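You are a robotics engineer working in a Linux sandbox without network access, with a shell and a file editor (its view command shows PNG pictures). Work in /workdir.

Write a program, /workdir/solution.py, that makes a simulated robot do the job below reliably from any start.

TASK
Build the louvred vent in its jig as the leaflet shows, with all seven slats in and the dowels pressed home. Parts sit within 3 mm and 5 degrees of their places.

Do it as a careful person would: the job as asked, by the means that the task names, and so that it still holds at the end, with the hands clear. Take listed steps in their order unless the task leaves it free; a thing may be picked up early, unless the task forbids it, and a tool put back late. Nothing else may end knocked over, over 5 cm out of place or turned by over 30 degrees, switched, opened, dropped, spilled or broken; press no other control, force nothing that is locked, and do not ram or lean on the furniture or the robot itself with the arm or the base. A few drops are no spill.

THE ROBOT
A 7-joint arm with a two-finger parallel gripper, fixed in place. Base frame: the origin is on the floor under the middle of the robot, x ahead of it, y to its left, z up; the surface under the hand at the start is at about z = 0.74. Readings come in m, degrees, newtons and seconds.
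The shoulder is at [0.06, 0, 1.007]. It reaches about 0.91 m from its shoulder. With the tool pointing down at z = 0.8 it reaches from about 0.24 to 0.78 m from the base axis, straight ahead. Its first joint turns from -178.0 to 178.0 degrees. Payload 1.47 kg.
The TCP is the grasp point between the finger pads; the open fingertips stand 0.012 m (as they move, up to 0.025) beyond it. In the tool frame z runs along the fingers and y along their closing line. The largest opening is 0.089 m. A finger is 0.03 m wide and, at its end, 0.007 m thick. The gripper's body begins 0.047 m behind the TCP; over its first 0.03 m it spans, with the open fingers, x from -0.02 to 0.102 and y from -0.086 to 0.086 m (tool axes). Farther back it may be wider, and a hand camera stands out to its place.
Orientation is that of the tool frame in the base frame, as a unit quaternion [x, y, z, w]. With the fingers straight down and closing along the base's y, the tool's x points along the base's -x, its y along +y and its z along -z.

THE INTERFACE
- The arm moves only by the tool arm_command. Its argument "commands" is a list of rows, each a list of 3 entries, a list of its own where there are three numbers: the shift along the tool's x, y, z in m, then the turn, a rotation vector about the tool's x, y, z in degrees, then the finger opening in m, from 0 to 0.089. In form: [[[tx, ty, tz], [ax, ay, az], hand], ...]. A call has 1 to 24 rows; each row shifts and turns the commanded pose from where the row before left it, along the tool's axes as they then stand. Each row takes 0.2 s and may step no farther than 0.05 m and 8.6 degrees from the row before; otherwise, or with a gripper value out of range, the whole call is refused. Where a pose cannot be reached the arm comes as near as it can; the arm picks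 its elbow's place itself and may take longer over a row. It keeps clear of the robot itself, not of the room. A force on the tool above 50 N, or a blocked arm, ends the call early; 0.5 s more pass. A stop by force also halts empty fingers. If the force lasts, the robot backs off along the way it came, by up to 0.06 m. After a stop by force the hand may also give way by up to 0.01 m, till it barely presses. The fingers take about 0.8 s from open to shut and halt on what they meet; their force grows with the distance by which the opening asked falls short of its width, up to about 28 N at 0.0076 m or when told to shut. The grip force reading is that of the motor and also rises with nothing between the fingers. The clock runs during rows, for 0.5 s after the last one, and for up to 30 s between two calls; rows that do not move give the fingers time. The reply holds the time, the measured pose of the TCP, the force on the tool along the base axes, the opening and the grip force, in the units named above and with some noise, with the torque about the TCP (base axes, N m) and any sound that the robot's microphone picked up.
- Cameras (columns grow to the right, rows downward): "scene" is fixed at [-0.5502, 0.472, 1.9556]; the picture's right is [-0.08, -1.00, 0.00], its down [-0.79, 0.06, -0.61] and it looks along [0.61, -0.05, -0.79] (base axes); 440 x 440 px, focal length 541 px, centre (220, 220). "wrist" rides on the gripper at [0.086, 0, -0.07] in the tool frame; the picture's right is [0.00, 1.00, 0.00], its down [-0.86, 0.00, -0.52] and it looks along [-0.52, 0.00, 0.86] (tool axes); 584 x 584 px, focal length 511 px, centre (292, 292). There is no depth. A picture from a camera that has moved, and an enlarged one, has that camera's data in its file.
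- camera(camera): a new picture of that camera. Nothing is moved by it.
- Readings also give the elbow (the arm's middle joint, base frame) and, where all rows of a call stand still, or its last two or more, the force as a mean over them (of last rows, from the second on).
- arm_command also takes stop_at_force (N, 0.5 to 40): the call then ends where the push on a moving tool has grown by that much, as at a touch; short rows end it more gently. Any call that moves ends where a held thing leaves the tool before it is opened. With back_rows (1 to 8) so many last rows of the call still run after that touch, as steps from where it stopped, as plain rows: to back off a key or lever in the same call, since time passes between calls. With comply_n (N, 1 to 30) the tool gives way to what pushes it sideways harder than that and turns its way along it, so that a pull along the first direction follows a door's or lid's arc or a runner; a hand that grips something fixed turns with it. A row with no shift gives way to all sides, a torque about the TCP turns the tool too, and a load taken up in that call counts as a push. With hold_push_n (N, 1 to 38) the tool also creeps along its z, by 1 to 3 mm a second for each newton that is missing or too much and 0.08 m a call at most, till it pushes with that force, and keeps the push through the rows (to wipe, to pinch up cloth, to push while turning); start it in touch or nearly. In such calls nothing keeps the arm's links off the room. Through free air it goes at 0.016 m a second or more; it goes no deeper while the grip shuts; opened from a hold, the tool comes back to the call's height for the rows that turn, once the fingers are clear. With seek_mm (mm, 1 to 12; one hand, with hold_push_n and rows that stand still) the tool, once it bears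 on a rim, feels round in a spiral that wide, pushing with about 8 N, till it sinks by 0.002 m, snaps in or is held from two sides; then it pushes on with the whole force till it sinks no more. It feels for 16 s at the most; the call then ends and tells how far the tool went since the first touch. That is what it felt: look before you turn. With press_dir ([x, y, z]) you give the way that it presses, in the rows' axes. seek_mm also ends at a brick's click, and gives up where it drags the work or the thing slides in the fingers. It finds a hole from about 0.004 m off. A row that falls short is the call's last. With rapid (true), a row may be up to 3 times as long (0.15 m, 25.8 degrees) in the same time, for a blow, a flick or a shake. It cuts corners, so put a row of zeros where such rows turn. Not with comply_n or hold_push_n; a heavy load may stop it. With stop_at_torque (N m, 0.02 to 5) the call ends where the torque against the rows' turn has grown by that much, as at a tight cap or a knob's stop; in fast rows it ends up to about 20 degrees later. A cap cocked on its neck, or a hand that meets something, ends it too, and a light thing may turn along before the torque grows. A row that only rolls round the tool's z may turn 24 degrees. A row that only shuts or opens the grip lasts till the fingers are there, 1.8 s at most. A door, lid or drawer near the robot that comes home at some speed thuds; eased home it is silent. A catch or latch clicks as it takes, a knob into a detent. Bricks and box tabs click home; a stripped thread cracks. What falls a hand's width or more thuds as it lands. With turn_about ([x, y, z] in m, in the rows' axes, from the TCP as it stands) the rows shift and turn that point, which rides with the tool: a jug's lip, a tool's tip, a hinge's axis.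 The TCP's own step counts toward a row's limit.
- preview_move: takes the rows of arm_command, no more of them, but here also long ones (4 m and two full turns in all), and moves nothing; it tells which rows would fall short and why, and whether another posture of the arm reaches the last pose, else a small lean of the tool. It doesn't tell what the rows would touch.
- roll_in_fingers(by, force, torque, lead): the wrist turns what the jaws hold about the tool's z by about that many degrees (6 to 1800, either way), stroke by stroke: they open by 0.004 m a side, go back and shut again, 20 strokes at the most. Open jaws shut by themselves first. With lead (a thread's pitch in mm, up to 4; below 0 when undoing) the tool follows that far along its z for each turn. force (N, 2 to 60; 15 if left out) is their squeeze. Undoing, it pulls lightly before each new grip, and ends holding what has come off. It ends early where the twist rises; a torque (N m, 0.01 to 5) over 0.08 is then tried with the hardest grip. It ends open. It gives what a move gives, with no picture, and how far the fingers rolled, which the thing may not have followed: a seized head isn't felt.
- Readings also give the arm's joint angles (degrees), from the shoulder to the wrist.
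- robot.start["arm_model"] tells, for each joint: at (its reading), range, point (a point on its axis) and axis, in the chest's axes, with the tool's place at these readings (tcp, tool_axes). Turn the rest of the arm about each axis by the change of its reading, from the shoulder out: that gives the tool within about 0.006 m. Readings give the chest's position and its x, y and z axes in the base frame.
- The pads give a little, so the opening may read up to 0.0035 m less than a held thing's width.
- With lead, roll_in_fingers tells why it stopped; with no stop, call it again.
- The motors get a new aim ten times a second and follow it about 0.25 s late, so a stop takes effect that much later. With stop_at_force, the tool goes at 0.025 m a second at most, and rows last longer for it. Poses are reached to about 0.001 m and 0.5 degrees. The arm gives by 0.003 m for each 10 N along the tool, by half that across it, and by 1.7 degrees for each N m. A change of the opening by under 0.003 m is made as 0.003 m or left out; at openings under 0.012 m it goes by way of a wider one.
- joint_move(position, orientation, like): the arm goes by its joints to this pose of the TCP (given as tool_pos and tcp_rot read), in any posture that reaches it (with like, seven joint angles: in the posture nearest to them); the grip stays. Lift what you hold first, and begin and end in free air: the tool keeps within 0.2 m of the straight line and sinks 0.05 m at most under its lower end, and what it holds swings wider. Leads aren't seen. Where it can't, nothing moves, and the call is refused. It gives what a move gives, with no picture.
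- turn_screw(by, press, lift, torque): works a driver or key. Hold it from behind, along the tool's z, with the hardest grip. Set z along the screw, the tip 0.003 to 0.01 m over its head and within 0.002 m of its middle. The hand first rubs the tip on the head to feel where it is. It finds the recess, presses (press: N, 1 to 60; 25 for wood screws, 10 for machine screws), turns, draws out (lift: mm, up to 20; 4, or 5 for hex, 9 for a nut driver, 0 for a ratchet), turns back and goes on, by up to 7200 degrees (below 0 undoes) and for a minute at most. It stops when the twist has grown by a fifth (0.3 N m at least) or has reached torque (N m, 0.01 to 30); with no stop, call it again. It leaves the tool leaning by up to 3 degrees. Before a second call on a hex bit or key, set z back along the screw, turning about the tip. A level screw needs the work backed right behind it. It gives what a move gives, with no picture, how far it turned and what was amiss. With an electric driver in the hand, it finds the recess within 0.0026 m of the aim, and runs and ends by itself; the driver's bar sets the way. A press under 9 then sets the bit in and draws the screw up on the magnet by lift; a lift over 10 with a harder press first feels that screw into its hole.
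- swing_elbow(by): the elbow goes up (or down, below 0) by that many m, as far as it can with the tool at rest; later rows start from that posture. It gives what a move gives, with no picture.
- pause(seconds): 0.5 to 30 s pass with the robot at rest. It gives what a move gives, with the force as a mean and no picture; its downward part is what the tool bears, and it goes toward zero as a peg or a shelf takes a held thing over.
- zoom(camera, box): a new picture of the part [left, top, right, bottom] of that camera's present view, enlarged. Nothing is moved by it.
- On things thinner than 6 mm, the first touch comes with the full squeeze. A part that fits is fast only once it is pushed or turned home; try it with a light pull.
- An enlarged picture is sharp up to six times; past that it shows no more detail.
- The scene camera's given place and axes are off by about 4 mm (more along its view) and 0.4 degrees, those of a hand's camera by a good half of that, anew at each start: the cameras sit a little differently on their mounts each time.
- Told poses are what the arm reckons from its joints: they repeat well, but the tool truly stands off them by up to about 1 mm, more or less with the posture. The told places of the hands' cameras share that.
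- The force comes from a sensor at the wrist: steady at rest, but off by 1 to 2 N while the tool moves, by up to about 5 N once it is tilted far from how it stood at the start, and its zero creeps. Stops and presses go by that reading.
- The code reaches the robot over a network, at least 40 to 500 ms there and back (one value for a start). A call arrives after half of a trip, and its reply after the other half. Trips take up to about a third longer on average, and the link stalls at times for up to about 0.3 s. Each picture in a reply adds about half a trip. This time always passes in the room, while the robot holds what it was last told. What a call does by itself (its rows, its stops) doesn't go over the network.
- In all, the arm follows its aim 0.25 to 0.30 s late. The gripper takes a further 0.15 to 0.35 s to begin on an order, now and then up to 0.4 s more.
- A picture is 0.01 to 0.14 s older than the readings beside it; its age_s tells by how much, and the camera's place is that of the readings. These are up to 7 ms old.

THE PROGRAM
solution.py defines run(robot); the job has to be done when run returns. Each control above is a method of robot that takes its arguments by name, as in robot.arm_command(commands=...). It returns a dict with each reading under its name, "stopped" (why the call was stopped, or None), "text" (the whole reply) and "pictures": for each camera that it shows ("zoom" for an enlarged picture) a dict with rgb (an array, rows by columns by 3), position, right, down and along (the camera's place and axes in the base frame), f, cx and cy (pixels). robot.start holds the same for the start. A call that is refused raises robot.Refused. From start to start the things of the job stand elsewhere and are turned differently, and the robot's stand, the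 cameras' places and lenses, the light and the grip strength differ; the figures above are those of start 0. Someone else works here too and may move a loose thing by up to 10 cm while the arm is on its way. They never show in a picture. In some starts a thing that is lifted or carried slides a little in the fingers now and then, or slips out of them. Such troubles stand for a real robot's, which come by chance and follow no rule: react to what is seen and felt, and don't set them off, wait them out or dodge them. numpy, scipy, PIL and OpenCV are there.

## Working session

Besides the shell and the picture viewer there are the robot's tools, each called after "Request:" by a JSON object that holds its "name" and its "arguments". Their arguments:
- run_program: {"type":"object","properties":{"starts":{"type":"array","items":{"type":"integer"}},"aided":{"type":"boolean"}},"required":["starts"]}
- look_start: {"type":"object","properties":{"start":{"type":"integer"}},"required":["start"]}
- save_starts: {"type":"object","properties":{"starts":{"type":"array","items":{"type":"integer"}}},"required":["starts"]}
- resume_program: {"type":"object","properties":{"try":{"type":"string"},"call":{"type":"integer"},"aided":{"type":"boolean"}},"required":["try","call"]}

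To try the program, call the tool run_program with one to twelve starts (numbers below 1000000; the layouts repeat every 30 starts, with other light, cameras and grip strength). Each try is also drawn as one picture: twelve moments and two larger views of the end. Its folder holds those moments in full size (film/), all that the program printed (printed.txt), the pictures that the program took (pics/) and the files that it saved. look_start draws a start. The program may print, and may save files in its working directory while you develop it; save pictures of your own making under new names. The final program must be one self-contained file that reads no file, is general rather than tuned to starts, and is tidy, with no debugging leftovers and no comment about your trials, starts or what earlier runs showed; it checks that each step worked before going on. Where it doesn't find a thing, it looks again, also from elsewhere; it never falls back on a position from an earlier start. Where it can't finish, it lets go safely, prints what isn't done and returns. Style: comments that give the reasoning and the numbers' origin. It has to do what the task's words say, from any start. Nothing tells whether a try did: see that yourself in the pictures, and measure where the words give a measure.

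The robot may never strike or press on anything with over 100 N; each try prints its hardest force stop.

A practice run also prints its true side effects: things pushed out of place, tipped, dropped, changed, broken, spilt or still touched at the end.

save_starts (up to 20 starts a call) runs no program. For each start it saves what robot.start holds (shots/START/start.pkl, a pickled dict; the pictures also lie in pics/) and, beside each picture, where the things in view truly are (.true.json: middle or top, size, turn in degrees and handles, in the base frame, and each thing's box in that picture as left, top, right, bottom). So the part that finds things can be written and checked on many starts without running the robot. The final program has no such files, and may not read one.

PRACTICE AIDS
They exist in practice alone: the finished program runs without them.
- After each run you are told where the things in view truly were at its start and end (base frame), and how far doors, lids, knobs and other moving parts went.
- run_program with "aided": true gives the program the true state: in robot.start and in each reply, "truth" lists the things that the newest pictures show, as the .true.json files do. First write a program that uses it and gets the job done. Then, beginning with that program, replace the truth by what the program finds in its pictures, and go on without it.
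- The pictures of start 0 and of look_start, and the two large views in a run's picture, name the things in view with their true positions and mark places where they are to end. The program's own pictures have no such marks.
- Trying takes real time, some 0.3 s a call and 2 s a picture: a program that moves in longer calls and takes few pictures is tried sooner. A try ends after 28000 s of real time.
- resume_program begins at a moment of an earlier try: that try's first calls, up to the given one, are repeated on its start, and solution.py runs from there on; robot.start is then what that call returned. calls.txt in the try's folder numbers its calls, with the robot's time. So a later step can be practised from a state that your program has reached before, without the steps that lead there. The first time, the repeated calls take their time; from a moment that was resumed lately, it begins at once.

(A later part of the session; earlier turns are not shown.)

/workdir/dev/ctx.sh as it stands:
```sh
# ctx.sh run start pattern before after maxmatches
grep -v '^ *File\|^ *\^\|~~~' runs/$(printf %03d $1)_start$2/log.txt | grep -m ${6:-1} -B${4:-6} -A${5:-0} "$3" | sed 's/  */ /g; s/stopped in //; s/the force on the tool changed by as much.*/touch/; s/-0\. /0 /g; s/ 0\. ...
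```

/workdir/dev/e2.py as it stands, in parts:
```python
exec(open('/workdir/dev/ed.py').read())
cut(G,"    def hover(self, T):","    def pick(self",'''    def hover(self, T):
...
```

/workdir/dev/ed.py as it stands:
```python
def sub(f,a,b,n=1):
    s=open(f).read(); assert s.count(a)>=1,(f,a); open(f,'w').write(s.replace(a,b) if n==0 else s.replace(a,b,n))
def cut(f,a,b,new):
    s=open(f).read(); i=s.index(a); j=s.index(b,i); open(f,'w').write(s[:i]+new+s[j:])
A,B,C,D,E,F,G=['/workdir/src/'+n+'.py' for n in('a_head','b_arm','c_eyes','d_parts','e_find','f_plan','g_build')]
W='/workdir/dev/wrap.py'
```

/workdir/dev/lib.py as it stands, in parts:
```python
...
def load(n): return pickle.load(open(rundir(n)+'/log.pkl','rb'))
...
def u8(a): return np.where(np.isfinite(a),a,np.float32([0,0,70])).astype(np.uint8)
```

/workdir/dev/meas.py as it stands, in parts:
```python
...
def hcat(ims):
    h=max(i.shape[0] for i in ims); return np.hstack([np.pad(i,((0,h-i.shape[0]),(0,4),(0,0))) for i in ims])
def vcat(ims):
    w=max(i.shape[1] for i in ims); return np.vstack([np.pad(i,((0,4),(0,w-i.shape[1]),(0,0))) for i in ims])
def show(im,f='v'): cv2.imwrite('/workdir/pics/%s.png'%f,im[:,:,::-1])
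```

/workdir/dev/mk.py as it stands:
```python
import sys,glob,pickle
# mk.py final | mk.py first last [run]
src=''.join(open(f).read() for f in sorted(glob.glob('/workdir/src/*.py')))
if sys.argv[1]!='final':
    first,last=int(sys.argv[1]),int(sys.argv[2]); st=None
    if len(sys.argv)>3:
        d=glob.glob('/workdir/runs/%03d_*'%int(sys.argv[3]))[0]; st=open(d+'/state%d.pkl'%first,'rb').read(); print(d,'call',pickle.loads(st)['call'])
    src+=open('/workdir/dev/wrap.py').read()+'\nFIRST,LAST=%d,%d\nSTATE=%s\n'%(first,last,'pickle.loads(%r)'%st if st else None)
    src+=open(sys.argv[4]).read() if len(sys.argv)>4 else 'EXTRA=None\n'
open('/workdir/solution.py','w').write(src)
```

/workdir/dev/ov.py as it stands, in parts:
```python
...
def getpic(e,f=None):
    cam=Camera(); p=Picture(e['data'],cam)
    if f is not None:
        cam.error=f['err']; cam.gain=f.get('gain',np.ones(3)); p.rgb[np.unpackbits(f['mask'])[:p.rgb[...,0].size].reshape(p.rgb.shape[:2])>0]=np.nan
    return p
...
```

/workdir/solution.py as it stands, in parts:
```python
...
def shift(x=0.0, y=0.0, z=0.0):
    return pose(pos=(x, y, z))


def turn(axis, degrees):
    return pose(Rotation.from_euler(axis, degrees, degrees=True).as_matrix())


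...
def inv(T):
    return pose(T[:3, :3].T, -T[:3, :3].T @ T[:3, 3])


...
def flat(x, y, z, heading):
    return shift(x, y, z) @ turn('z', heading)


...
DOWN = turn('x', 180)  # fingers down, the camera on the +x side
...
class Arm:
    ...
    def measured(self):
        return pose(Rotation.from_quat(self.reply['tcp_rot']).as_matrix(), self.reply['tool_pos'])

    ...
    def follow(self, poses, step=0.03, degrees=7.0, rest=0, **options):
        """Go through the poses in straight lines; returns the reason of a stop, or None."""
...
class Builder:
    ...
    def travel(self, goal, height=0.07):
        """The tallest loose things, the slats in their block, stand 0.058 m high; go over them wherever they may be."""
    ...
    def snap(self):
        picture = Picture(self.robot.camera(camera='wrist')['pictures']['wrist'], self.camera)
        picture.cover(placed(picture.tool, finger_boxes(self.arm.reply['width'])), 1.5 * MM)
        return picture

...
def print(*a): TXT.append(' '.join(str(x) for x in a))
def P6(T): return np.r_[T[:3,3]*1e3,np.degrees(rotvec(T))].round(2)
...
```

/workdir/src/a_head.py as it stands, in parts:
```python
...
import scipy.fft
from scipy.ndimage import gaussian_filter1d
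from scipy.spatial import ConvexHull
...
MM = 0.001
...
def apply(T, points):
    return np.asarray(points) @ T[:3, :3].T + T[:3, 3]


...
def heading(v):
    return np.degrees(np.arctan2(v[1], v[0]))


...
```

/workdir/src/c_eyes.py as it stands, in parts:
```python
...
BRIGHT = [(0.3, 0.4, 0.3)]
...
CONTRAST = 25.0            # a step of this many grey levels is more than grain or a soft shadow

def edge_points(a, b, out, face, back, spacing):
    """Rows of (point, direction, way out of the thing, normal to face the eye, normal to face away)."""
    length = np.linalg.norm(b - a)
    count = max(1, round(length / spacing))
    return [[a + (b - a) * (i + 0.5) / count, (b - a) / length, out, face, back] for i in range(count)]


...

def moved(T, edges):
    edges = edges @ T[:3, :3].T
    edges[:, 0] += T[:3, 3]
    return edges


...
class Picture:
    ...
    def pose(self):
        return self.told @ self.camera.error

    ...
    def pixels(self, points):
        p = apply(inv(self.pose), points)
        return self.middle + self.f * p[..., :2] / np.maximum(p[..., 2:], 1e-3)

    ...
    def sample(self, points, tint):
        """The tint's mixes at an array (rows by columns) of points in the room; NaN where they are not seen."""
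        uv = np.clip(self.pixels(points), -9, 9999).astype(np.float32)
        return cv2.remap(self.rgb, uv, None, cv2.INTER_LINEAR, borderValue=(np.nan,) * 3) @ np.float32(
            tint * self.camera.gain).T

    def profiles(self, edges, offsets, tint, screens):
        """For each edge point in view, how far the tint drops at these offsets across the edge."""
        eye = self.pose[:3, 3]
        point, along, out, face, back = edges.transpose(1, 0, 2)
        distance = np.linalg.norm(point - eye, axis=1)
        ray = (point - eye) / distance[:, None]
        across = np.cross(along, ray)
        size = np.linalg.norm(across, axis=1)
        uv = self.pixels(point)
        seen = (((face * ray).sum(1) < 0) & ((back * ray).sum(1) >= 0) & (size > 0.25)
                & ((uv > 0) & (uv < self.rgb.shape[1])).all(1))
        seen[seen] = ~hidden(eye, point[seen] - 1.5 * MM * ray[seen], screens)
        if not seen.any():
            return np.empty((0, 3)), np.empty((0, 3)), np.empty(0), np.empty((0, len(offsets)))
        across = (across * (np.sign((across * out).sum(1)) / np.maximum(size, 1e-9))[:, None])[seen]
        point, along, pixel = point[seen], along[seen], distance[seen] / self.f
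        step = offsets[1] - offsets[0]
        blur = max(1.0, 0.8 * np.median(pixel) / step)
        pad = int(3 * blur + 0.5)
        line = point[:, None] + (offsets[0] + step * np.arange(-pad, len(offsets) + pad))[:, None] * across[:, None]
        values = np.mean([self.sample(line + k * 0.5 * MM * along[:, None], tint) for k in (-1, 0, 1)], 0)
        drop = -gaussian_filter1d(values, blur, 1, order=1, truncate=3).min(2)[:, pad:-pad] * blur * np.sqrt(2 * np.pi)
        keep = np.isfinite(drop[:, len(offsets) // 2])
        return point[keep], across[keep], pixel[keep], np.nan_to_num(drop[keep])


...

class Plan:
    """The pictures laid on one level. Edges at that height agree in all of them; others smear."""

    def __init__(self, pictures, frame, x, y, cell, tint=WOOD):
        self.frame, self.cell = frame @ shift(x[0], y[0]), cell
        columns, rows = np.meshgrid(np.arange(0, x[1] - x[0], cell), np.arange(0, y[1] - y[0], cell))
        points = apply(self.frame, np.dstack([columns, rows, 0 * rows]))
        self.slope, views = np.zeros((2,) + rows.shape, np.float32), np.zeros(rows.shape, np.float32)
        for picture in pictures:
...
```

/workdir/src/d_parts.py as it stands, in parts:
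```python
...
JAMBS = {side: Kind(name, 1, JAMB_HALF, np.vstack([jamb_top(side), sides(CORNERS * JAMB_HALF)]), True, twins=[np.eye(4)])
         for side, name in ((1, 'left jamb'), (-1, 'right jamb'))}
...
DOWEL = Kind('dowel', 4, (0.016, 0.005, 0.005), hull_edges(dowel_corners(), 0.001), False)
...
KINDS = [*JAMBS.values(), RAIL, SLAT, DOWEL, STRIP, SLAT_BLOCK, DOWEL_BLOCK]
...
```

Request:
{"name": "run_program", "arguments": {"starts": [12]}}

```text
start 12: the program ran to its end; ended at 69 s after 37 calls; force stops 0; side effects: none; picture: runs/019_start12/film.png
truly, at the start (base frame, m): jamb middle [0.407, 0.156, 0.763], turned 177.0 degrees; end rail middle [0.305, -0.228, 0.763], turned 8.0 degrees; cover strip middle [0.564, 0.335, 0.747], turned 179.0 degrees; jamb middle [0.453, 0.256, 0.763], turned -178.0 degrees; end rail middle [0.354, -0.194, 0.763], turned -1.0 degrees; cover strip middle [0.576, 0.44, 0.747], turned -4.0 degrees; slat middle [0.603, -0.215, 0.773], turned -87.0 degrees; slat middle [0.572, -0.219, 0.773], turned -87.0 degrees; slat middle [0.541, -0.216, 0.773], turned -87.0 degrees; slat middle [0.51, -0.22, 0.773], turned -87.0 degrees; slat middle [0.48, -0.223, 0.773], turned -87.0 degrees; slat middle [0.448, -0.221, 0.773], turned -87.0 degrees; slat middle [0.418, -0.224, 0.773], turned -87.0 degrees; dowel middle [0.363, -0.416, 0.745], turned -141.0 degrees; dowel middle [0.26, -0.259, 0.745], turned 166.0 degrees; dowel middle [0.581, -0.421, 0.745], turned 13.0 degrees
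truly, at the end (base frame, m): jamb middle [0.407, 0.156, 0.763], turned 177.0 degrees; end rail middle [0.305, -0.228, 0.763], turned 8.0 degrees; cover strip middle [0.564, 0.335, 0.747], turned 179.0 degrees; jamb middle [0.453, 0.256, 0.763], turned -178.0 degrees; end rail middle [0.354, -0.194, 0.763], turned -1.0 degrees; cover strip middle [0.576, 0.44, 0.747], turned -4.0 degrees; slat middle [0.603, -0.215, 0.773], turned -87.0 degrees; slat middle [0.572, -0.219, 0.773], turned -87.0 degrees; slat middle [0.541, -0.216, 0.773], turned -87.0 degrees; slat middle [0.51, -0.22, 0.773], turned -87.0 degrees; slat middle [0.48, -0.223, 0.773], turned -87.0 degrees; slat middle [0.448, -0.221, 0.773], turned -87.0 degrees; slat middle [0.418, -0.224, 0.773], turned -87.0 degrees; dowel middle [0.363, -0.416, 0.745], turned -141.0 degrees; dowel middle [0.26, -0.259, 0.745], turned 166.0 degrees; dowel middle [0.316, -0.336, 0.745], turned 75.0 degrees
-0.1   0.11 -0.03  0.03]
  still [ 0.22  0.04 -0.1   0.11 -0.03  0.03]
  still [ 0.22  0.04 -0.1   0.11 -0.03  0.03]
   [ 0.  0. 10.] [-0.41  0.08  0.04  0.11 -0.03  0.03]
   [ 0.  0. 10.] [-0.28 -0.45  0.05  0.11 -0.03  0.03]
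   [1. 0. 0.] [ 0.06 -0.28 -0.45  0.11 -0.03  0.03]
   [1. 0. 0.] [-0.02  0.37  0.08  0.11 -0.03  0.03]
   [-1.  0.  0.] [ 0.33 -0.25 -0.64  0.11 -0.03  0.03]
   [0.  0.5 0. ] [ 0.33  0.06 -0.64  0.11 -0.03  0.03]
   [ 0.  -0.5  0. ] [ 0.12 -0.56 -0.42  0.13 -0.02 -0.08]
   [  0.   0. -20.] [-0.48 -0.05 -0.74  0.27  0.06 -0.04]
   [ 0.  0. 20.] [-0.32 -0.23  0.02  0.08 -0.13  0.02]
  guarded [ 0.18 -0.35 -0.43  0.11 -0.03  0.03]
  guarded rest [ 0.07 -0.16 -0.1   0.11 -0.03  0.03]
time_s: 37.6
tool_pos: [0.3595, -0.2053, 1.0333]
tcp_rot: [0.933, -0.25, 0.25, 0.066]
ft_force: [-0.6, 0.8, 0.0]
mean force: [-0.54, 0.7, 0.03]
torque: [-0.09, -0.07, -0.01]
width: 0.0888
grip_force: 0.1
joint angles: [-12.5, -49.0, -20.5, 154.4, -21.9, 43.8, 11.6]
elbow: [-0.1291, 0.0231, 1.2361]
joints allow a turn about the tool's z of: [50.0, -220.0]
chest position: [-0.0001, -0.0001, 1.007]
chest axes: [[1.0, 0.0, 0.0], [0.0, 1.0, 0.0], [0.0, 0.0, 1.0]]
long [ 0.18  0.08  0.41 -0.17 -0.24 -0.03]
  pause [-0.23  0.01  0.34 -0.17 -0.2   0.12] [-0.23  0.06  0.43 -0.17 -0.2   0.12]
  still [-0.23  0.06  0.43 -0.17 -0.2   0.12]
  still [-0.23  0.06  0.43 -0.17 -0.2   0.12]
  still [-0.23  0.06  0.43 -0.17 -0.2   0.12]
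   [ 0.  0. 10.] [-0.16  0.22  0.27 -0.17 -0.2   0.12]
   [ 0.  0. 10.] [-0.73  0.26  0.29 -0.17 -0.2   0.12]
   [1. 0. 0.] [ 0.24  0.28 -0.19 -0.17 -0.2   0.12]
   [1. 0. 0.] [ 0.29 -0.    0.09 -0.17 -0.2   0.12]
   [-1.  0.  0.] [-0.21  0.04 -0.16 -0.17 -0.2   0.12]
   [0.  0.5 0. ] [-0.01 -0.44 -0.06 -0.17 -0.2   0.12]
   [ 0.  -0.5  0. ] [-0.01  0.01 -0.14 -0.17 -0.2   0.12]
   [  0.   0. -20.] [-0.35  0.59 -0.57 -0.17 -0.2   0.12]
   [ 0.  0. 20.] [-0.01 -0.09 -0.32 -0.17 -0.2   0.12]
  guarded [-0.4   0.4   0.04 -0.22 -0.13  0.03]
  guarded rest [-0.74  0.38 -0.36 -0.17 -0.2   0.12]
time_s: 68.5
tool_pos: [0.4407, 0.1519, 1.0428]
tcp_rot: [0.741, 0.621, -0.167, -0.196]
ft_force: [0.2, -0.2, -0.4]
mean force: [0.28, -0.14, -0.45]
torque: [0.05, 0.08, -0.02]
width: 0.0888
grip_force: 0.2
joint angles: [36.9, 10.4, -25.3, 92.4, 15.1, 106.1, -68.5]
elbow: [0.1529, 0.0418, 1.287]
joints allow a turn about the tool's z of: [250.0, -110.0]
chest position: [-0.0001, -0.0001, 1.007]
chest axes: [[1.0, 0.0, 0.0], [0.0, 1.0, 0.0], [0.0, 0.0, 1.0]]
```

```bash
cd /workdir && cat > dev/x2.py <<'EOF'
def run(robot):
    b=Builder(robot); arm=b.arm; K=arm.kinematics
    out=[]
    base=flat(0.40,0.1,1.06,10)@DOWN@turn('y',20)
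    b.travel(base,0.28)
    for ax in range(3):
        row=[]
        for i in range(12):
            arm.follow([shift(*np.eye(3)[ax]*0.00025)@arm.aim]); row.append(((arm.measured[:3,3]-base[:3,3])*1e3).round(1).tolist())
        out.append(row)
    row=[]
    for i in range(12):
        arm.follow([arm.aim@turn('y',0.1)]); p=b.snap() if i%1==0 else None; row.append(P6(inv(base)@p.tool)[[0,2,4]].tolist())
    out.append(row)
    for r in out: builtins.print(str(r).replace(', ',' '))
EOF
python dev/mk.py 0 0 && cat dev/x2.py >> solution.py
```

```text
(no output)
```

Request:
{"name": "run_program", "arguments": {"starts": [12]}}

```text
start 12: the program ran to its end; ended at 72 s after 63 calls; force stops 0; side effects: none; picture: runs/020_start12/film.png
truly, at the start (base frame, m): jamb middle [0.407, 0.156, 0.763], turned 177.0 degrees; end rail middle [0.305, -0.228, 0.763], turned 8.0 degrees; cover strip middle [0.564, 0.335, 0.747], turned 179.0 degrees; jamb middle [0.453, 0.256, 0.763], turned -178.0 degrees; end rail middle [0.354, -0.194, 0.763], turned -1.0 degrees; cover strip middle [0.576, 0.44, 0.747], turned -4.0 degrees; slat middle [0.603, -0.215, 0.773], turned -87.0 degrees; slat middle [0.572, -0.219, 0.773], turned -87.0 degrees; slat middle [0.541, -0.216, 0.773], turned -87.0 degrees; slat middle [0.51, -0.22, 0.773], turned -87.0 degrees; slat middle [0.48, -0.223, 0.773], turned -87.0 degrees; slat middle [0.448, -0.221, 0.773], turned -87.0 degrees; slat middle [0.418, -0.224, 0.773], turned -87.0 degrees; dowel middle [0.363, -0.416, 0.745], turned -141.0 degrees; dowel middle [0.26, -0.259, 0.745], turned 166.0 degrees; dowel middle [0.581, -0.421, 0.745], turned 13.0 degrees
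truly, at the end (base frame, m): jamb middle [0.407, 0.156, 0.763], turned 177.0 degrees; end rail middle [0.305, -0.228, 0.763], turned 8.0 degrees; cover strip middle [0.564, 0.335, 0.747], turned 179.0 degrees; jamb middle [0.453, 0.256, 0.763], turned -178.0 degrees; end rail middle [0.354, -0.194, 0.763], turned -1.0 degrees; cover strip middle [0.576, 0.44, 0.747], turned -4.0 degrees; slat middle [0.572, -0.219, 0.773], turned -87.0 degrees; slat middle [0.541, -0.216, 0.773], turned -87.0 degrees; slat middle [0.51, -0.22, 0.773], turned -87.0 degrees; slat middle [0.48, -0.223, 0.773], turned -87.0 degrees; slat middle [0.448, -0.221, 0.773], turned -87.0 degrees; slat middle [0.418, -0.224, 0.773], turned -87.0 degrees; dowel middle [0.363, -0.416, 0.745], turned -141.0 degrees; dowel middle [0.26, -0.259, 0.745], turned 166.0 degrees
[[0.1 -0.2 -0.2] [0.1 -0.2 -0.2] [0.1 -0.2 -0.2] [1.1 0.5 -0.5] [1.1 0.4 -0.5] [1.1 0.4 -0.5] [1.1 0.4 -0.5] [1.1 0.4 -0.5] [2.5 0.4 -0.4] [2.4 0.5 -0.4] [2.4 0.5 -0.4] [2.4 0.5 -0.5]]
[[2.4 0.5 -0.4] [2.4 0.5 -0.4] [2.4 0.5 -0.4] [2.4 1.6 -0.2] [2.4 1.5 -0.2] [2.4 1.5 -0.2] [2.4 1.5 -0.2] [2.4 1.5 -0.2] [2.4 1.5 -0.2] [1.9 2.5 -0.4] [2.0 2.5 -0.3] [2.0 2.4 -0.3]]
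[[2.0 2.5 -0.3] [2.0 2.5 -0.3] [2.7 3.1 0.9] [2.7 3.1 0.8] [2.7 3.1 0.8] [2.7 3.1 0.8] [2.7 3.1 0.8] [2.7 3.1 1.5] [2.7 3.1 1.5] [2.7 3.1 1.5] [2.7 3.1 1.5] [2.7 3.0 2.7]]
[[3.46 -1.67 0.27] [3.46 -1.67 0.27] [3.46 -1.67 0.27] [3.46 -1.67 0.27] [3.46 -1.67 0.27] [3.46 -1.67 0.27] [3.55 -1.48 0.94] [3.59 -1.58 0.94] [3.59 -1.58 0.94] [3.58 -1.58 0.93] [3.59 -1.58 0.94] [3.58 -1.58 0.93]]
```

```bash
cd /workdir && for s in 3 11 13; do echo "== $s"; grep -a "STOCK\|TROUBLE\|STEP\|TEXT\|fit pick\|set down" runs/017_start$s/log.txt | sed "s/'slat'[^)]*), (//g; s/('dowel.*//; s/  */ /g; s/'//g" | cut -c1-230 | head -16; done; echo; W=120 bash dev/ctx.sh 17 0 "see_hold pic 26" 2 14 1
```

```text
== 3
STOCK [(cover strip, 174, 628, 748, -137), (cover strip, 27, 728, 748, 178), (left jamb, 238, 486, 764, -142), (end rail, 540, 1, 764, 120), (end rail, 405, 95, 764, 87), (right jamb, 201, 553, 764, 49), 
STEP 0 left jamb 1 call 30 t 63.1 real 73
 fit pick pic 12 d [-0. -0.01 0. 0. 0. -0. ] share 0.00 n 0
TROUBLE the left jamb is not where it was call 34 w 0.0887 [ 237.7 486.5 848.3 -141.2]
STOCK [(cover strip, 27, 728, 748, 178), (cover strip, 174, 628, 748, -137), (left jamb, 271, 543, 764, -140), (end rail, 540, 1, 764, 120), (end rail, 405, 95, 764, 87), (right jamb, 201, 553, 764, 49), 
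 fit pick pic 22 d [ 0.27 -0.48 0. 0. 0. 0.29] share 0.82 n 175
STEP 1 right jamb -1 call 76 t 184.5 real 176
 fit pick pic 26 d [0.91 0.26 0. 0. 0. 0.4 ] share 0.89 n 196
 TEXT 84 [0.1299, 0.102, 1.2779] | joints allow a turn about the tools z of: [190.0, -190.0] | chest position: [0.0, -0.0, 1.0071] | chest axes: [[1.0, -0.0001, 0.0], [0.0001, 1.0, 0.0], [0.0, 0.0, 1.0]] | stopped in row 10: the h
TROUBLE a move was stopped: stopped in row 10: the held thing left the tool; the commanded pose is now the measured one call 84 w 0.0 [353.7 408.6 855.4 47.3]
STOCK [(cover strip, 27, 728, 748, 178), (cover strip, 174, 628, 748, -137), (end rail, 540, 1, 764, 120), (end rail, 405, 95, 764, 87), 
TROUBLE no right jamb is to be found call 124 w 0.0887 [ 13.1 639.2 1086.7 94.2]
STOCK [(cover strip, 27, 728, 748, 178), (cover strip, 174, 628, 748, -137), (end rail, 540, 1, 764, 119), (end rail, 406, 95, 764, 87), 
TROUBLE no right jamb is to be found call 162 w 0.0887 [ 13.9 638.7 1086.2 94.2]
STOCK [(cover strip, 174, 628, 748, -137), (cover strip, 28, 728, 748, 178), (end rail, 540, 1, 764, 120), (end rail, 405, 95, 764, 86), 
== 11
STOCK [(cover strip, 472, 689, 747, 179), (cover strip, 537, 619, 747, 179), (left jamb, 482, 433, 763, -168), (end rail, 386, -98, 763, 88), (right jamb, 492, 520, 763, 4), 
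STEP 0 left jamb 1 call 46 t 85.7 real 131
 fit pick pic 19 d [-0.37 -0.25 0. 0. 0. 0.07] share 0.88 n 177
STEP 1 right jamb -1 call 70 t 144.3 real 184
 fit pick pic 25 d [0.33 0.07 0. 0. 0. 0.05] share 0.82 n 172
STEP 2 end rail -1 call 86 t 173.9 real 212
 fit pick pic 29 d [0.03 0.06 0. 0. 0. 0.03] share 0.82 n 161
STEP 3 end rail 1 call 103 t 203.3 real 245
TROUBLE no end rail is to be found call 103 w 0.0888 [500.4 198.3 973. -90. ]
STOCK [(cover strip, 472, 689, 747, 179), (cover strip, 537, 619, 747, 179), (end rail, 315, 176, 763, 83), 
 fit pick pic 41 d [0.09 0.52 0. 0. 0. 0.2 ] share 0.89 n 190
TROUBLE the end rail is not seen in the fingers call 132 w 0.018 [632.1 248.9 865.8 -90. ]
 set down [315.3 176. 763. 83.3]
STOCK [(cover strip, 472, 689, 747, 179), (cover strip, 537, 619, 747, 179), (end rail, 316, 177, 763, 83), 
 fit pick pic 51 d [-0.47 0.55 0. 0. 0. 0.22] share 0.93 n 198
TROUBLE the end rail is not seen in the fingers call 167 w 0.018 [631.1 250. 865.9 -89.6]
== 13
STOCK [(cover strip, 116, 661, 747, 46), (cover strip, 144, 812, 747, -142), (end rail, 381, 254, 763, 46), (left jamb, 209, 519, 763, 42), (end rail, 409, 130, 763, 144), (right jamb, 150, 613, 763, 48), 
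STEP 0 left jamb 1 call 28 t 52.1 real 69
 fit pick pic 12 d [ 0.78 0.03 0. 0. 0. -0.08] share 0.80 n 174
STEP 1 right jamb -1 call 45 t 90.0 real 103
 fit pick pic 16 d [ 0.46 0.28 0. 0. 0. -0.05] share 0.81 n 178
STEP 2 end rail -1 call 61 t 122.1 real 133
 fit pick pic 20 d [-0.02 0.47 0. 0. 0. -0.32] share 0.84 n 166
STEP 3 end rail 1 call 78 t 158.3 real 166
 fit pick pic 24 d [-0.09 0.25 0. 0. 0. 0.1 ] share 0.80 n 149
TROUBLE the end rail is not seen in the fingers call 89 w 0.0179 [428.8 534.8 795.4 135. ]
 set down [381.1 254.1 763. 45.9]
STOCK [(cover strip, 144, 812, 747, -142), (cover strip, 116, 661, 747, 46), (end rail, 386, 260, 763, 46), 
 fit pick pic 36 d [ 0.44 -0.34 0. 0. 0. 0.08] share 0.72 n 135
TROUBLE the end rail is not seen in the fingers call 124 w 0.0179 [445.5 516.5 855.2 135.2]
 set down [387.3 259.9 763. 46.1]
STOCK [(cover strip, 116, 661, 747, 46), (cover strip, 144, 812, 747, -142), (end rail, 382, 254, 763, 46), 

 fit see_frame pic 25 d [-0.28 0.06 -0.09 0 0. 0 ] share 0.79 n 52
 call 93 t 219.6 F [0.7, -0.4, -1.5] M [-0.1, -0.07, 0.0] w 0.0181 row 11: touch
 fit see_hold pic 26 d [0 -0.07 0.09 0 -0.04 -0.01] share 0.51 n 35
 seat error 41.5 1.3 0.6
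TROUBLE a pose was not reached call 95 w 0.0181 [446.8 444.5 866.1 135.4]
Traceback (most recent call last):
<run_path>.Trouble: a pose was not reached

During handling of the above exception, another exception occurred:

Traceback (most recent call last):
```

```bash
cd /workdir && cat > /tmp/e.py <<'EOF'
exec(open('/workdir/dev/ed.py').read())
# brightness-relative edge strength
sub(C,"""        values = np.mean([self.sample(line + k * 0.5 * MM * along[:, None], tint) for k in (-1, 0, 1)], 0)
        drop = -gaussian_filter1d(values, blur, 1, order=1, truncate=3).min(2)[:, pad:-pad] * blur * np.sqrt(2 * np.pi)
""","""        values = np.mean([self.sample(line + k * 0.5 * MM * along[:, None], [*tint, *BRIGHT]) for k in (-1, 0, 1)], 0)
        drop = -gaussian_filter1d(values[..., :-1], blur, 1, order=1, truncate=3).min(2) * blur * np.sqrt(2 * np.pi)
        drop = (drop * shade_gain(maximum_filter1d(np.nan_to_num(values[..., -1]), 2 * pad + 1)))[:, pad:-pad]
""")
sub(A,"from scipy.ndimage import gaussian_filter1d","from scipy.ndimage import gaussian_filter1d, maximum_filter1d")
sub(C,'''def edge_points(''','''def shade_gain(brightness):
    """An edge in the shade is weaker by as much as the light is."""
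    return 120 / np.clip(brightness, 50, 120)


def edge_points(''')
sub(C,'''def moved(T, edges):''','''def crosswise(edges):
    return np.abs(edges[:, 1, 0]) < 0.75


def balanced(edges, times):
    """Only a long thing's few crosswise edges tell its place along itself, so they are counted several times."""
    return np.repeat(edges, np.where(crosswise(edges), times, 1), 0)


def moved(T, edges):''')
sub(C,'''class Plan:''','''def fit_slid(edges, guess, picture, spread, tint):
    """Search widely for a thing that may have slid along its x and z and swivelled about its y, by about `spread`.

    Returns its pose and how well its lengthwise and crosswise edges show there, from 0 to 1.
    """
    point, along, out, face, back = moved(guess, edges).transpose(1, 0, 2)
    ray = point - picture.pose[:3, 3]
    across = np.cross(along, ray)
    across *= np.sign((across * out).sum(1))[:, None]
    seen = ((face * ray).sum(1) < 0) & ((back * ray).sum(1) >= 0) & (apply(inv(picture.pose), point)[:, 2] > 0.03)
    way = picture.pixels(point + 0.01 * across) - picture.pixels(point)
    sector = np.rint(heading(way.T) / 30).astype(int)[seen] % 12
    (x, y, z), ends = edges[seen, 0].T, crosswise(edges[seen])

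    image = cv2.GaussianBlur(picture.rgb @ np.float32([*tint, *BRIGHT] * picture.camera.gain).T, (7, 7), 1.2)
    gain = shade_gain(cv2.dilate(np.nan_to_num(image[..., -1]), np.ones((9, 9))))
    down, right = np.gradient(image[..., :-1], axis=(0, 1))
    strength = np.array([np.tanh(3.5 * gain / CONTRAST * (-right * np.cos(a) - down * np.sin(a)).max(2).clip(0)) ** 2
                         for a in np.radians(np.arange(0, 360, 30))], np.float32)
    strength = np.pad(strength, ((0, 0), (1, 1), (1, 1)), constant_values=np.nan)
    shown = np.isfinite(strength[0])

    rng, spread = np.random.default_rng(0), np.array(spread)
    trials = np.vstack([rng.normal(size=(6000, 3)), rng.normal(size=(1000, 3)) / 8])
    for blur in (9, 5, 3, 1, 1):
        maps = np.array([cv2.dilate(layer, np.ones((blur, blur))) for layer in np.nan_to_num(strength)])
        slide_x, slide_z, swivel = (trials * spread).T[..., None]
        c, s = np.cos(np.radians(swivel)), np.sin(np.radians(swivel))
        points = np.dstack([c * x + s * z + slide_x, y + 0 * c, c * z - s * x + slide_z])
        u, v = np.clip(np.rint(picture.pixels(apply(guess, points))).astype(int) + 1, 0, len(shown) - 1).T
        values, counts = maps[sector[:, None], v, u], shown[v, u]
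        shares = np.array([values[group].sum(0) / (counts[group].sum(0) + 2) for group in (~ends, ends)])
        # Most of the time nothing has slid, so small moves are preferred.
        order = np.argsort(0.08 * np.tanh(3 * np.linalg.norm(trials, axis=1)) - shares.mean(0))
        (slide_x, slide_z, swivel), best = trials[order[0]] * spread, shares[:, order[0]]
        trials = np.repeat(trials[order[:100]], 20, 0)
        trials[1:] += rng.normal(size=(len(trials) - 1, 3)) * blur * 0.012
    return guess @ shift(slide_x, 0, slide_z) @ turn('y', swivel), *best


class Plan:''')
EOF
python /tmp/e.py; cat > dev/h3.py <<'EOF'
exec(open('/workdir/dev/ov.py').read().split("if __name__")[0])
def cases(run,starts):
    for s in starts:
        L=load('%d:%d'%(run,s))
        for i,e in enumerate(L):
            fs=[f for f in e['fits'] if f['who']=='see_hold']
            if fs:
                f=fs[0]; kind=[k for k in KINDS if len(k.edges)==len(f['edges'])]
                if kind: yield s,i,e,f,kind[0]
if __name__=='__main__':
    out=[]; t=time.time()
    for s,i,e,f,kind in cases(17,eval(sys.argv[1])):
        p=getpic(e,f); edges=f['edges'].astype(float)
        T,a,b=fit_slid(edges,f['guess'],p,[.005,.008,7],f['tint'])
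        out.append((s,i,kind.name,P6(inv(f['guess'])@T)[[0,2,4]],a,b,T))
    pickle.dump(out,open('/tmp/h3_%s.pkl'%sys.argv[2],'wb')); print(len(out),time.time()-t)
EOF
export OMP_NUM_THREADS=1 OPENBLAS_NUM_THREADS=1; python dev/h3.py '[0,1,3,4,7,8]' a & python dev/h3.py '[9,10,11,13,15,19]' b; wait
cat > dev/h4.py <<'EOF'
import pickle,numpy as np
np.set_printoptions(precision=2,suppress=True,linewidth=200)
o=pickle.load(open('/tmp/h3_a.pkl','rb'))+pickle.load(open('/tmp/h3_b.pkl','rb'))
for k in sorted({r[2] for r in o}):
    r=[x for x in o if x[2]==k]; d=np.array([x[3] for x in r]); sh=np.array([x[4:6] for x in r])
    print(k,len(r),'median',np.median(d,0),'mad',1.5*np.median(abs(d-np.median(d,0)),0),'shares',np.percentile(sh,[5,50],axis=0).ravel())
    print('   ','; '.join('%d:%d %.1f %.1f %.1f (%.2f %.2f)'%(x[0],x[1],*x[3],x[4],x[5]) for x in r if abs(x[3]).max()>1.8 or min(x[4:6])<.3))
EOF
python dev/h4.py
```

```text
107 49.281564235687256
124 54.26193642616272
dowel 18 median [ 0.47  0.87 -6.15] mad [6.25 4.28 9.05] shares [0.   0.52 0.17 0.68]
    8:69 16.1 -0.6 -4.9 (0.25 0.63); 8:73 -0.8 11.6 -13.5 (0.00 0.73); 8:92 15.2 -1.1 -15.1 (0.17 0.66); 8:111 16.1 -1.7 -13.7 (0.17 0.69); 15:77 -3.0 26.1 -5.8 (0.33 0.61); 15:79 0.4 -0.7 0.0 (0.00 0.76); 15:81 15.2 -2.3 -14.6 (0.17 0.71); 15:83 8.9 11.8 -6.3 (0.16 0.68); 15:85 9.3 10.6 -9.0 (0.27 0.71); 15:104 -3.3 26.2 -8.0 (0.32 0.58); 15:106 -2.3 25.0 -6.3 (0.37 0.52); 15:108 17.1 -0.2 -4.1 (0.17 0.65); 15:110 -4.5 30.7 0.4 (0.32 0.57); 15:114 -0.7 1.1 -20.1 (0.00 0.82); 19:74 0.8 0.2 -0.0 (0.00 0.81); 19:79 0.0 0.0 -0.1 (0.00 0.82); 19:84 0.6 0.6 -0.2 (0.00 0.81); 19:86 -4.1 27.8 -6.0 (0.35 0.50)
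end rail 43 median [ 0.01  0.   -0.01] mad [0.27 0.22 0.15] shares [0.31 0.14 0.73 0.57]
    0:26 16.5 -0.4 -5.2 (0.61 0.74); 1:22 -2.1 7.7 7.6 (0.76 0.73); 4:42 1.0 1.5 2.9 (0.66 0.58); 7:21 1.0 0.6 2.8 (0.50 0.59); 10:26 -2.0 6.5 8.1 (0.77 0.74); 11:30 -0.3 0.8 -0.0 (0.29 0.53); 11:42 7.6 32.3 13.8 (0.21 0.06); 11:52 6.7 30.9 14.3 (0.26 0.01); 13:26 0.0 -0.1 0.1 (0.68 0.14); 13:37 -8.6 0.4 -0.1 (0.49 0.60); 13:49 -12.3 6.8 -7.8 (0.48 0.16)
left jamb 76 median [ 0.12 -0.29 -0.08] mad [0.65 0.38 0.34] shares [0.34 0.16 0.75 0.47]
    0:17 0.0 -0.2 -0.0 (0.67 0.27); 0:18 0.0 -0.1 -0.0 (0.68 0.23); 1:17 -0.1 -0.1 -0.2 (0.62 0.25); 1:18 -0.2 -0.1 -0.5 (0.66 0.21); 4:27 -9.1 6.1 4.4 (0.57 0.18); 4:38 0.3 0.1 0.0 (0.61 0.22); 4:39 0.3 -0.1 0.1 (0.62 0.25); 7:17 -0.4 -1.2 0.6 (0.34 0.17); 7:18 0.1 -0.4 -0.1 (0.65 0.17); 8:17 0.3 -0.3 0.1 (0.64 0.20); 8:18 0.3 -0.1 0.2 (0.64 0.20); 9:13 9.8 32.6 12.9 (0.17 0.00); 9:29 1.0 0.3 -1.9 (0.86 0.70); 10:17 -0.0 -0.3 -0.4 (0.32 0.25); 10:18 -0.1 -0.5 0.2 (0.59 0.26); 11:20 1.9 -1.0 -1.0 (0.39 0.50); 11:22 0.7 -0.4 -1.9 (0.81 0.52); 11:26 -1.5 -0.9 0.7 (0.37 0.21); 11:27 -0.9 -0.2 -0.1 (0.69 0.20); 13:18 -0.3 -0.4 -0.2 (0.71 0.27); 15:14 0.6 -0.1 -1.9 (0.88 0.63); 15:15 0.5 -0.1 -1.9 (0.81 0.64); 15:17 0.6 0.1 -2.2 (0.78 0.68); 15:18 0.7 0.3 -2.1 (0.78 0.66); 15:19 0.6 0.5 -2.2 (0.78 0.68); 15:20 0.6 0.5 -2.0 (0.84 0.67); 15:32 0.7 -0.6 -2.0 (0.91 0.62); 15:33 0.6 -0.7 -1.8 (0.88 0.63); 19:17 -2.0 2.6 11.2 (0.31 0.23); 19:18 0.2 -0.6 0.0 (0.68 0.18); 19:19 0.1 -0.4 0.1 (0.68 0.17); 19:20 0.1 -0.2 0.0 (0.68 0.16); 19:21 0.1 -0.2 -0.1 (0.67 0.15); 19:22 0.2 -0.7 0.0 (0.69 0.17); 19:23 0.1 -0.5 0.1 (0.68 0.16); 19:24 0.1 -0.5 0.1 (0.69 0.18); 19:25 0.1 -0.6 -0.1 (0.69 0.17); 19:26 -0.5 3.0 6.5 (0.53 0.16)
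slat 94 median [ 0.01  0.02 -0.01] mad [0.32 0.23 0.2 ] shares [0.5  0.45 0.83 0.56]
    1:29 3.0 -6.2 18.4 (0.24 0.60); 1:30 -2.6 0.1 1.3 (0.84 0.57); 1:31 0.0 -19.6 -8.4 (0.51 0.58); 1:32 -2.1 -6.0 -2.6 (0.76 0.59); 1:33 0.0 -20.7 -8.7 (0.49 0.58); 1:34 -1.8 -6.8 -5.5 (0.79 0.61); 4:55 0.4 12.2 -0.1 (0.74 0.63); 7:30 1.5 4.3 -4.4 (0.37 0.44); 7:71 0.7 8.9 -3.3 (0.62 0.47); 7:87 -4.3 -4.0 4.4 (0.76 0.56); 8:38 2.1 18.6 9.0 (0.35 0.53); 10:30 6.6 -5.4 -6.8 (0.42 0.38); 15:49 -19.9 0.3 -1.6 (0.57 0.00); 15:54 0.9 5.0 -2.4 (0.83 0.54); 15:58 0.5 3.6 -2.8 (0.86 0.62); 15:62 0.1 5.2 -3.2 (0.85 0.64); 15:69 10.2 8.1 11.2 (0.77 0.45); 15:70 3.0 5.1 6.9 (0.90 0.60); 15:73 9.7 2.2 7.2 (0.73 0.35); 19:37 -1.6 -6.8 -5.9 (0.71 0.60); 19:38 -2.3 -1.9 0.5 (0.90 0.63)
```

```bash
cd /workdir && cat > dev/h5.py <<'EOF'
exec(open('/workdir/dev/ov.py').read().split("if __name__")[0])
def cases(run,starts):
    for s in starts:
        L=load('%d:%d'%(run,s)); ref=None
        for i,e in enumerate(L):
            for f in e['fits']:
                if f['who']=='pick': ref=(e,f)
            fs=[f for f in e['fits'] if f['who']=='see_hold']
            if fs:
                f=fs[0]; kind=[k for k in KINDS if len(k.edges)==len(f['edges'])][0]
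                if kind is DOWEL: continue
                if kind in JAMBS.values(): kind=JAMBS[1] if np.abs(ref[1]['edges']-JAMBS[1].edges).max()<1e-5 else JAMBS[-1]
                piv=(kind.edges[0,0]-f['edges'][0,0]).astype(float)
                yield s,i,e,f,kind,piv,ref
CELL=0.0003
def top(pic,T,kind,extra=0.002):
    hx,hy,hz=kind.half
    x,y=np.meshgrid(np.arange(-hx-extra,hx+extra,CELL),np.arange(-hy-extra,hy+extra,CELL))
    return pic.sample(apply(T,np.dstack([x,y,0*x+hz])),np.eye(3))
if __name__=='__main__':
    want=eval(sys.argv[1]); ims=[]
    for s,i,e,f,kind,piv,ref in cases(17,sorted({w[0] for w in want})):
        if (s,i) in want:
            a=top(getpic(*ref),ref[1]['T'],kind); b=top(getpic(e,f),f['guess']@shift(*-piv),kind)
            im=u8(np.clip(np.vstack([a,b,a[:6]*0]),0,255)); cols=np.where(np.isfinite(b[len(b)//2,:,0]))[0]
            c=(cols[0]+cols[-1])//2; c=int(np.clip(c,260,max(260,im.shape[1]-260))); im=im[:,c-260:c+260]; im=np.pad(im,((0,0),(0,520-im.shape[1]),(0,0)))
            im=cv2.resize(im,None,fx=1.5,fy=1.5); cv2.putText(im,'%d:%d'%(s,i),(5,14),0,.5,(255,255,0),2); ims.append(im)
    h=len(ims)//2; show(hcat([vcat(ims[:h]),vcat(ims[h:])]))
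EOF
OMP_NUM_THREADS=1 python dev/h5.py '[(0,25),(0,26),(1,29),(4,27),(4,54),(7,29),(8,37),(8,38),(8,17),(9,13),(13,37),(15,54)]'
```

```text
(no output)
```

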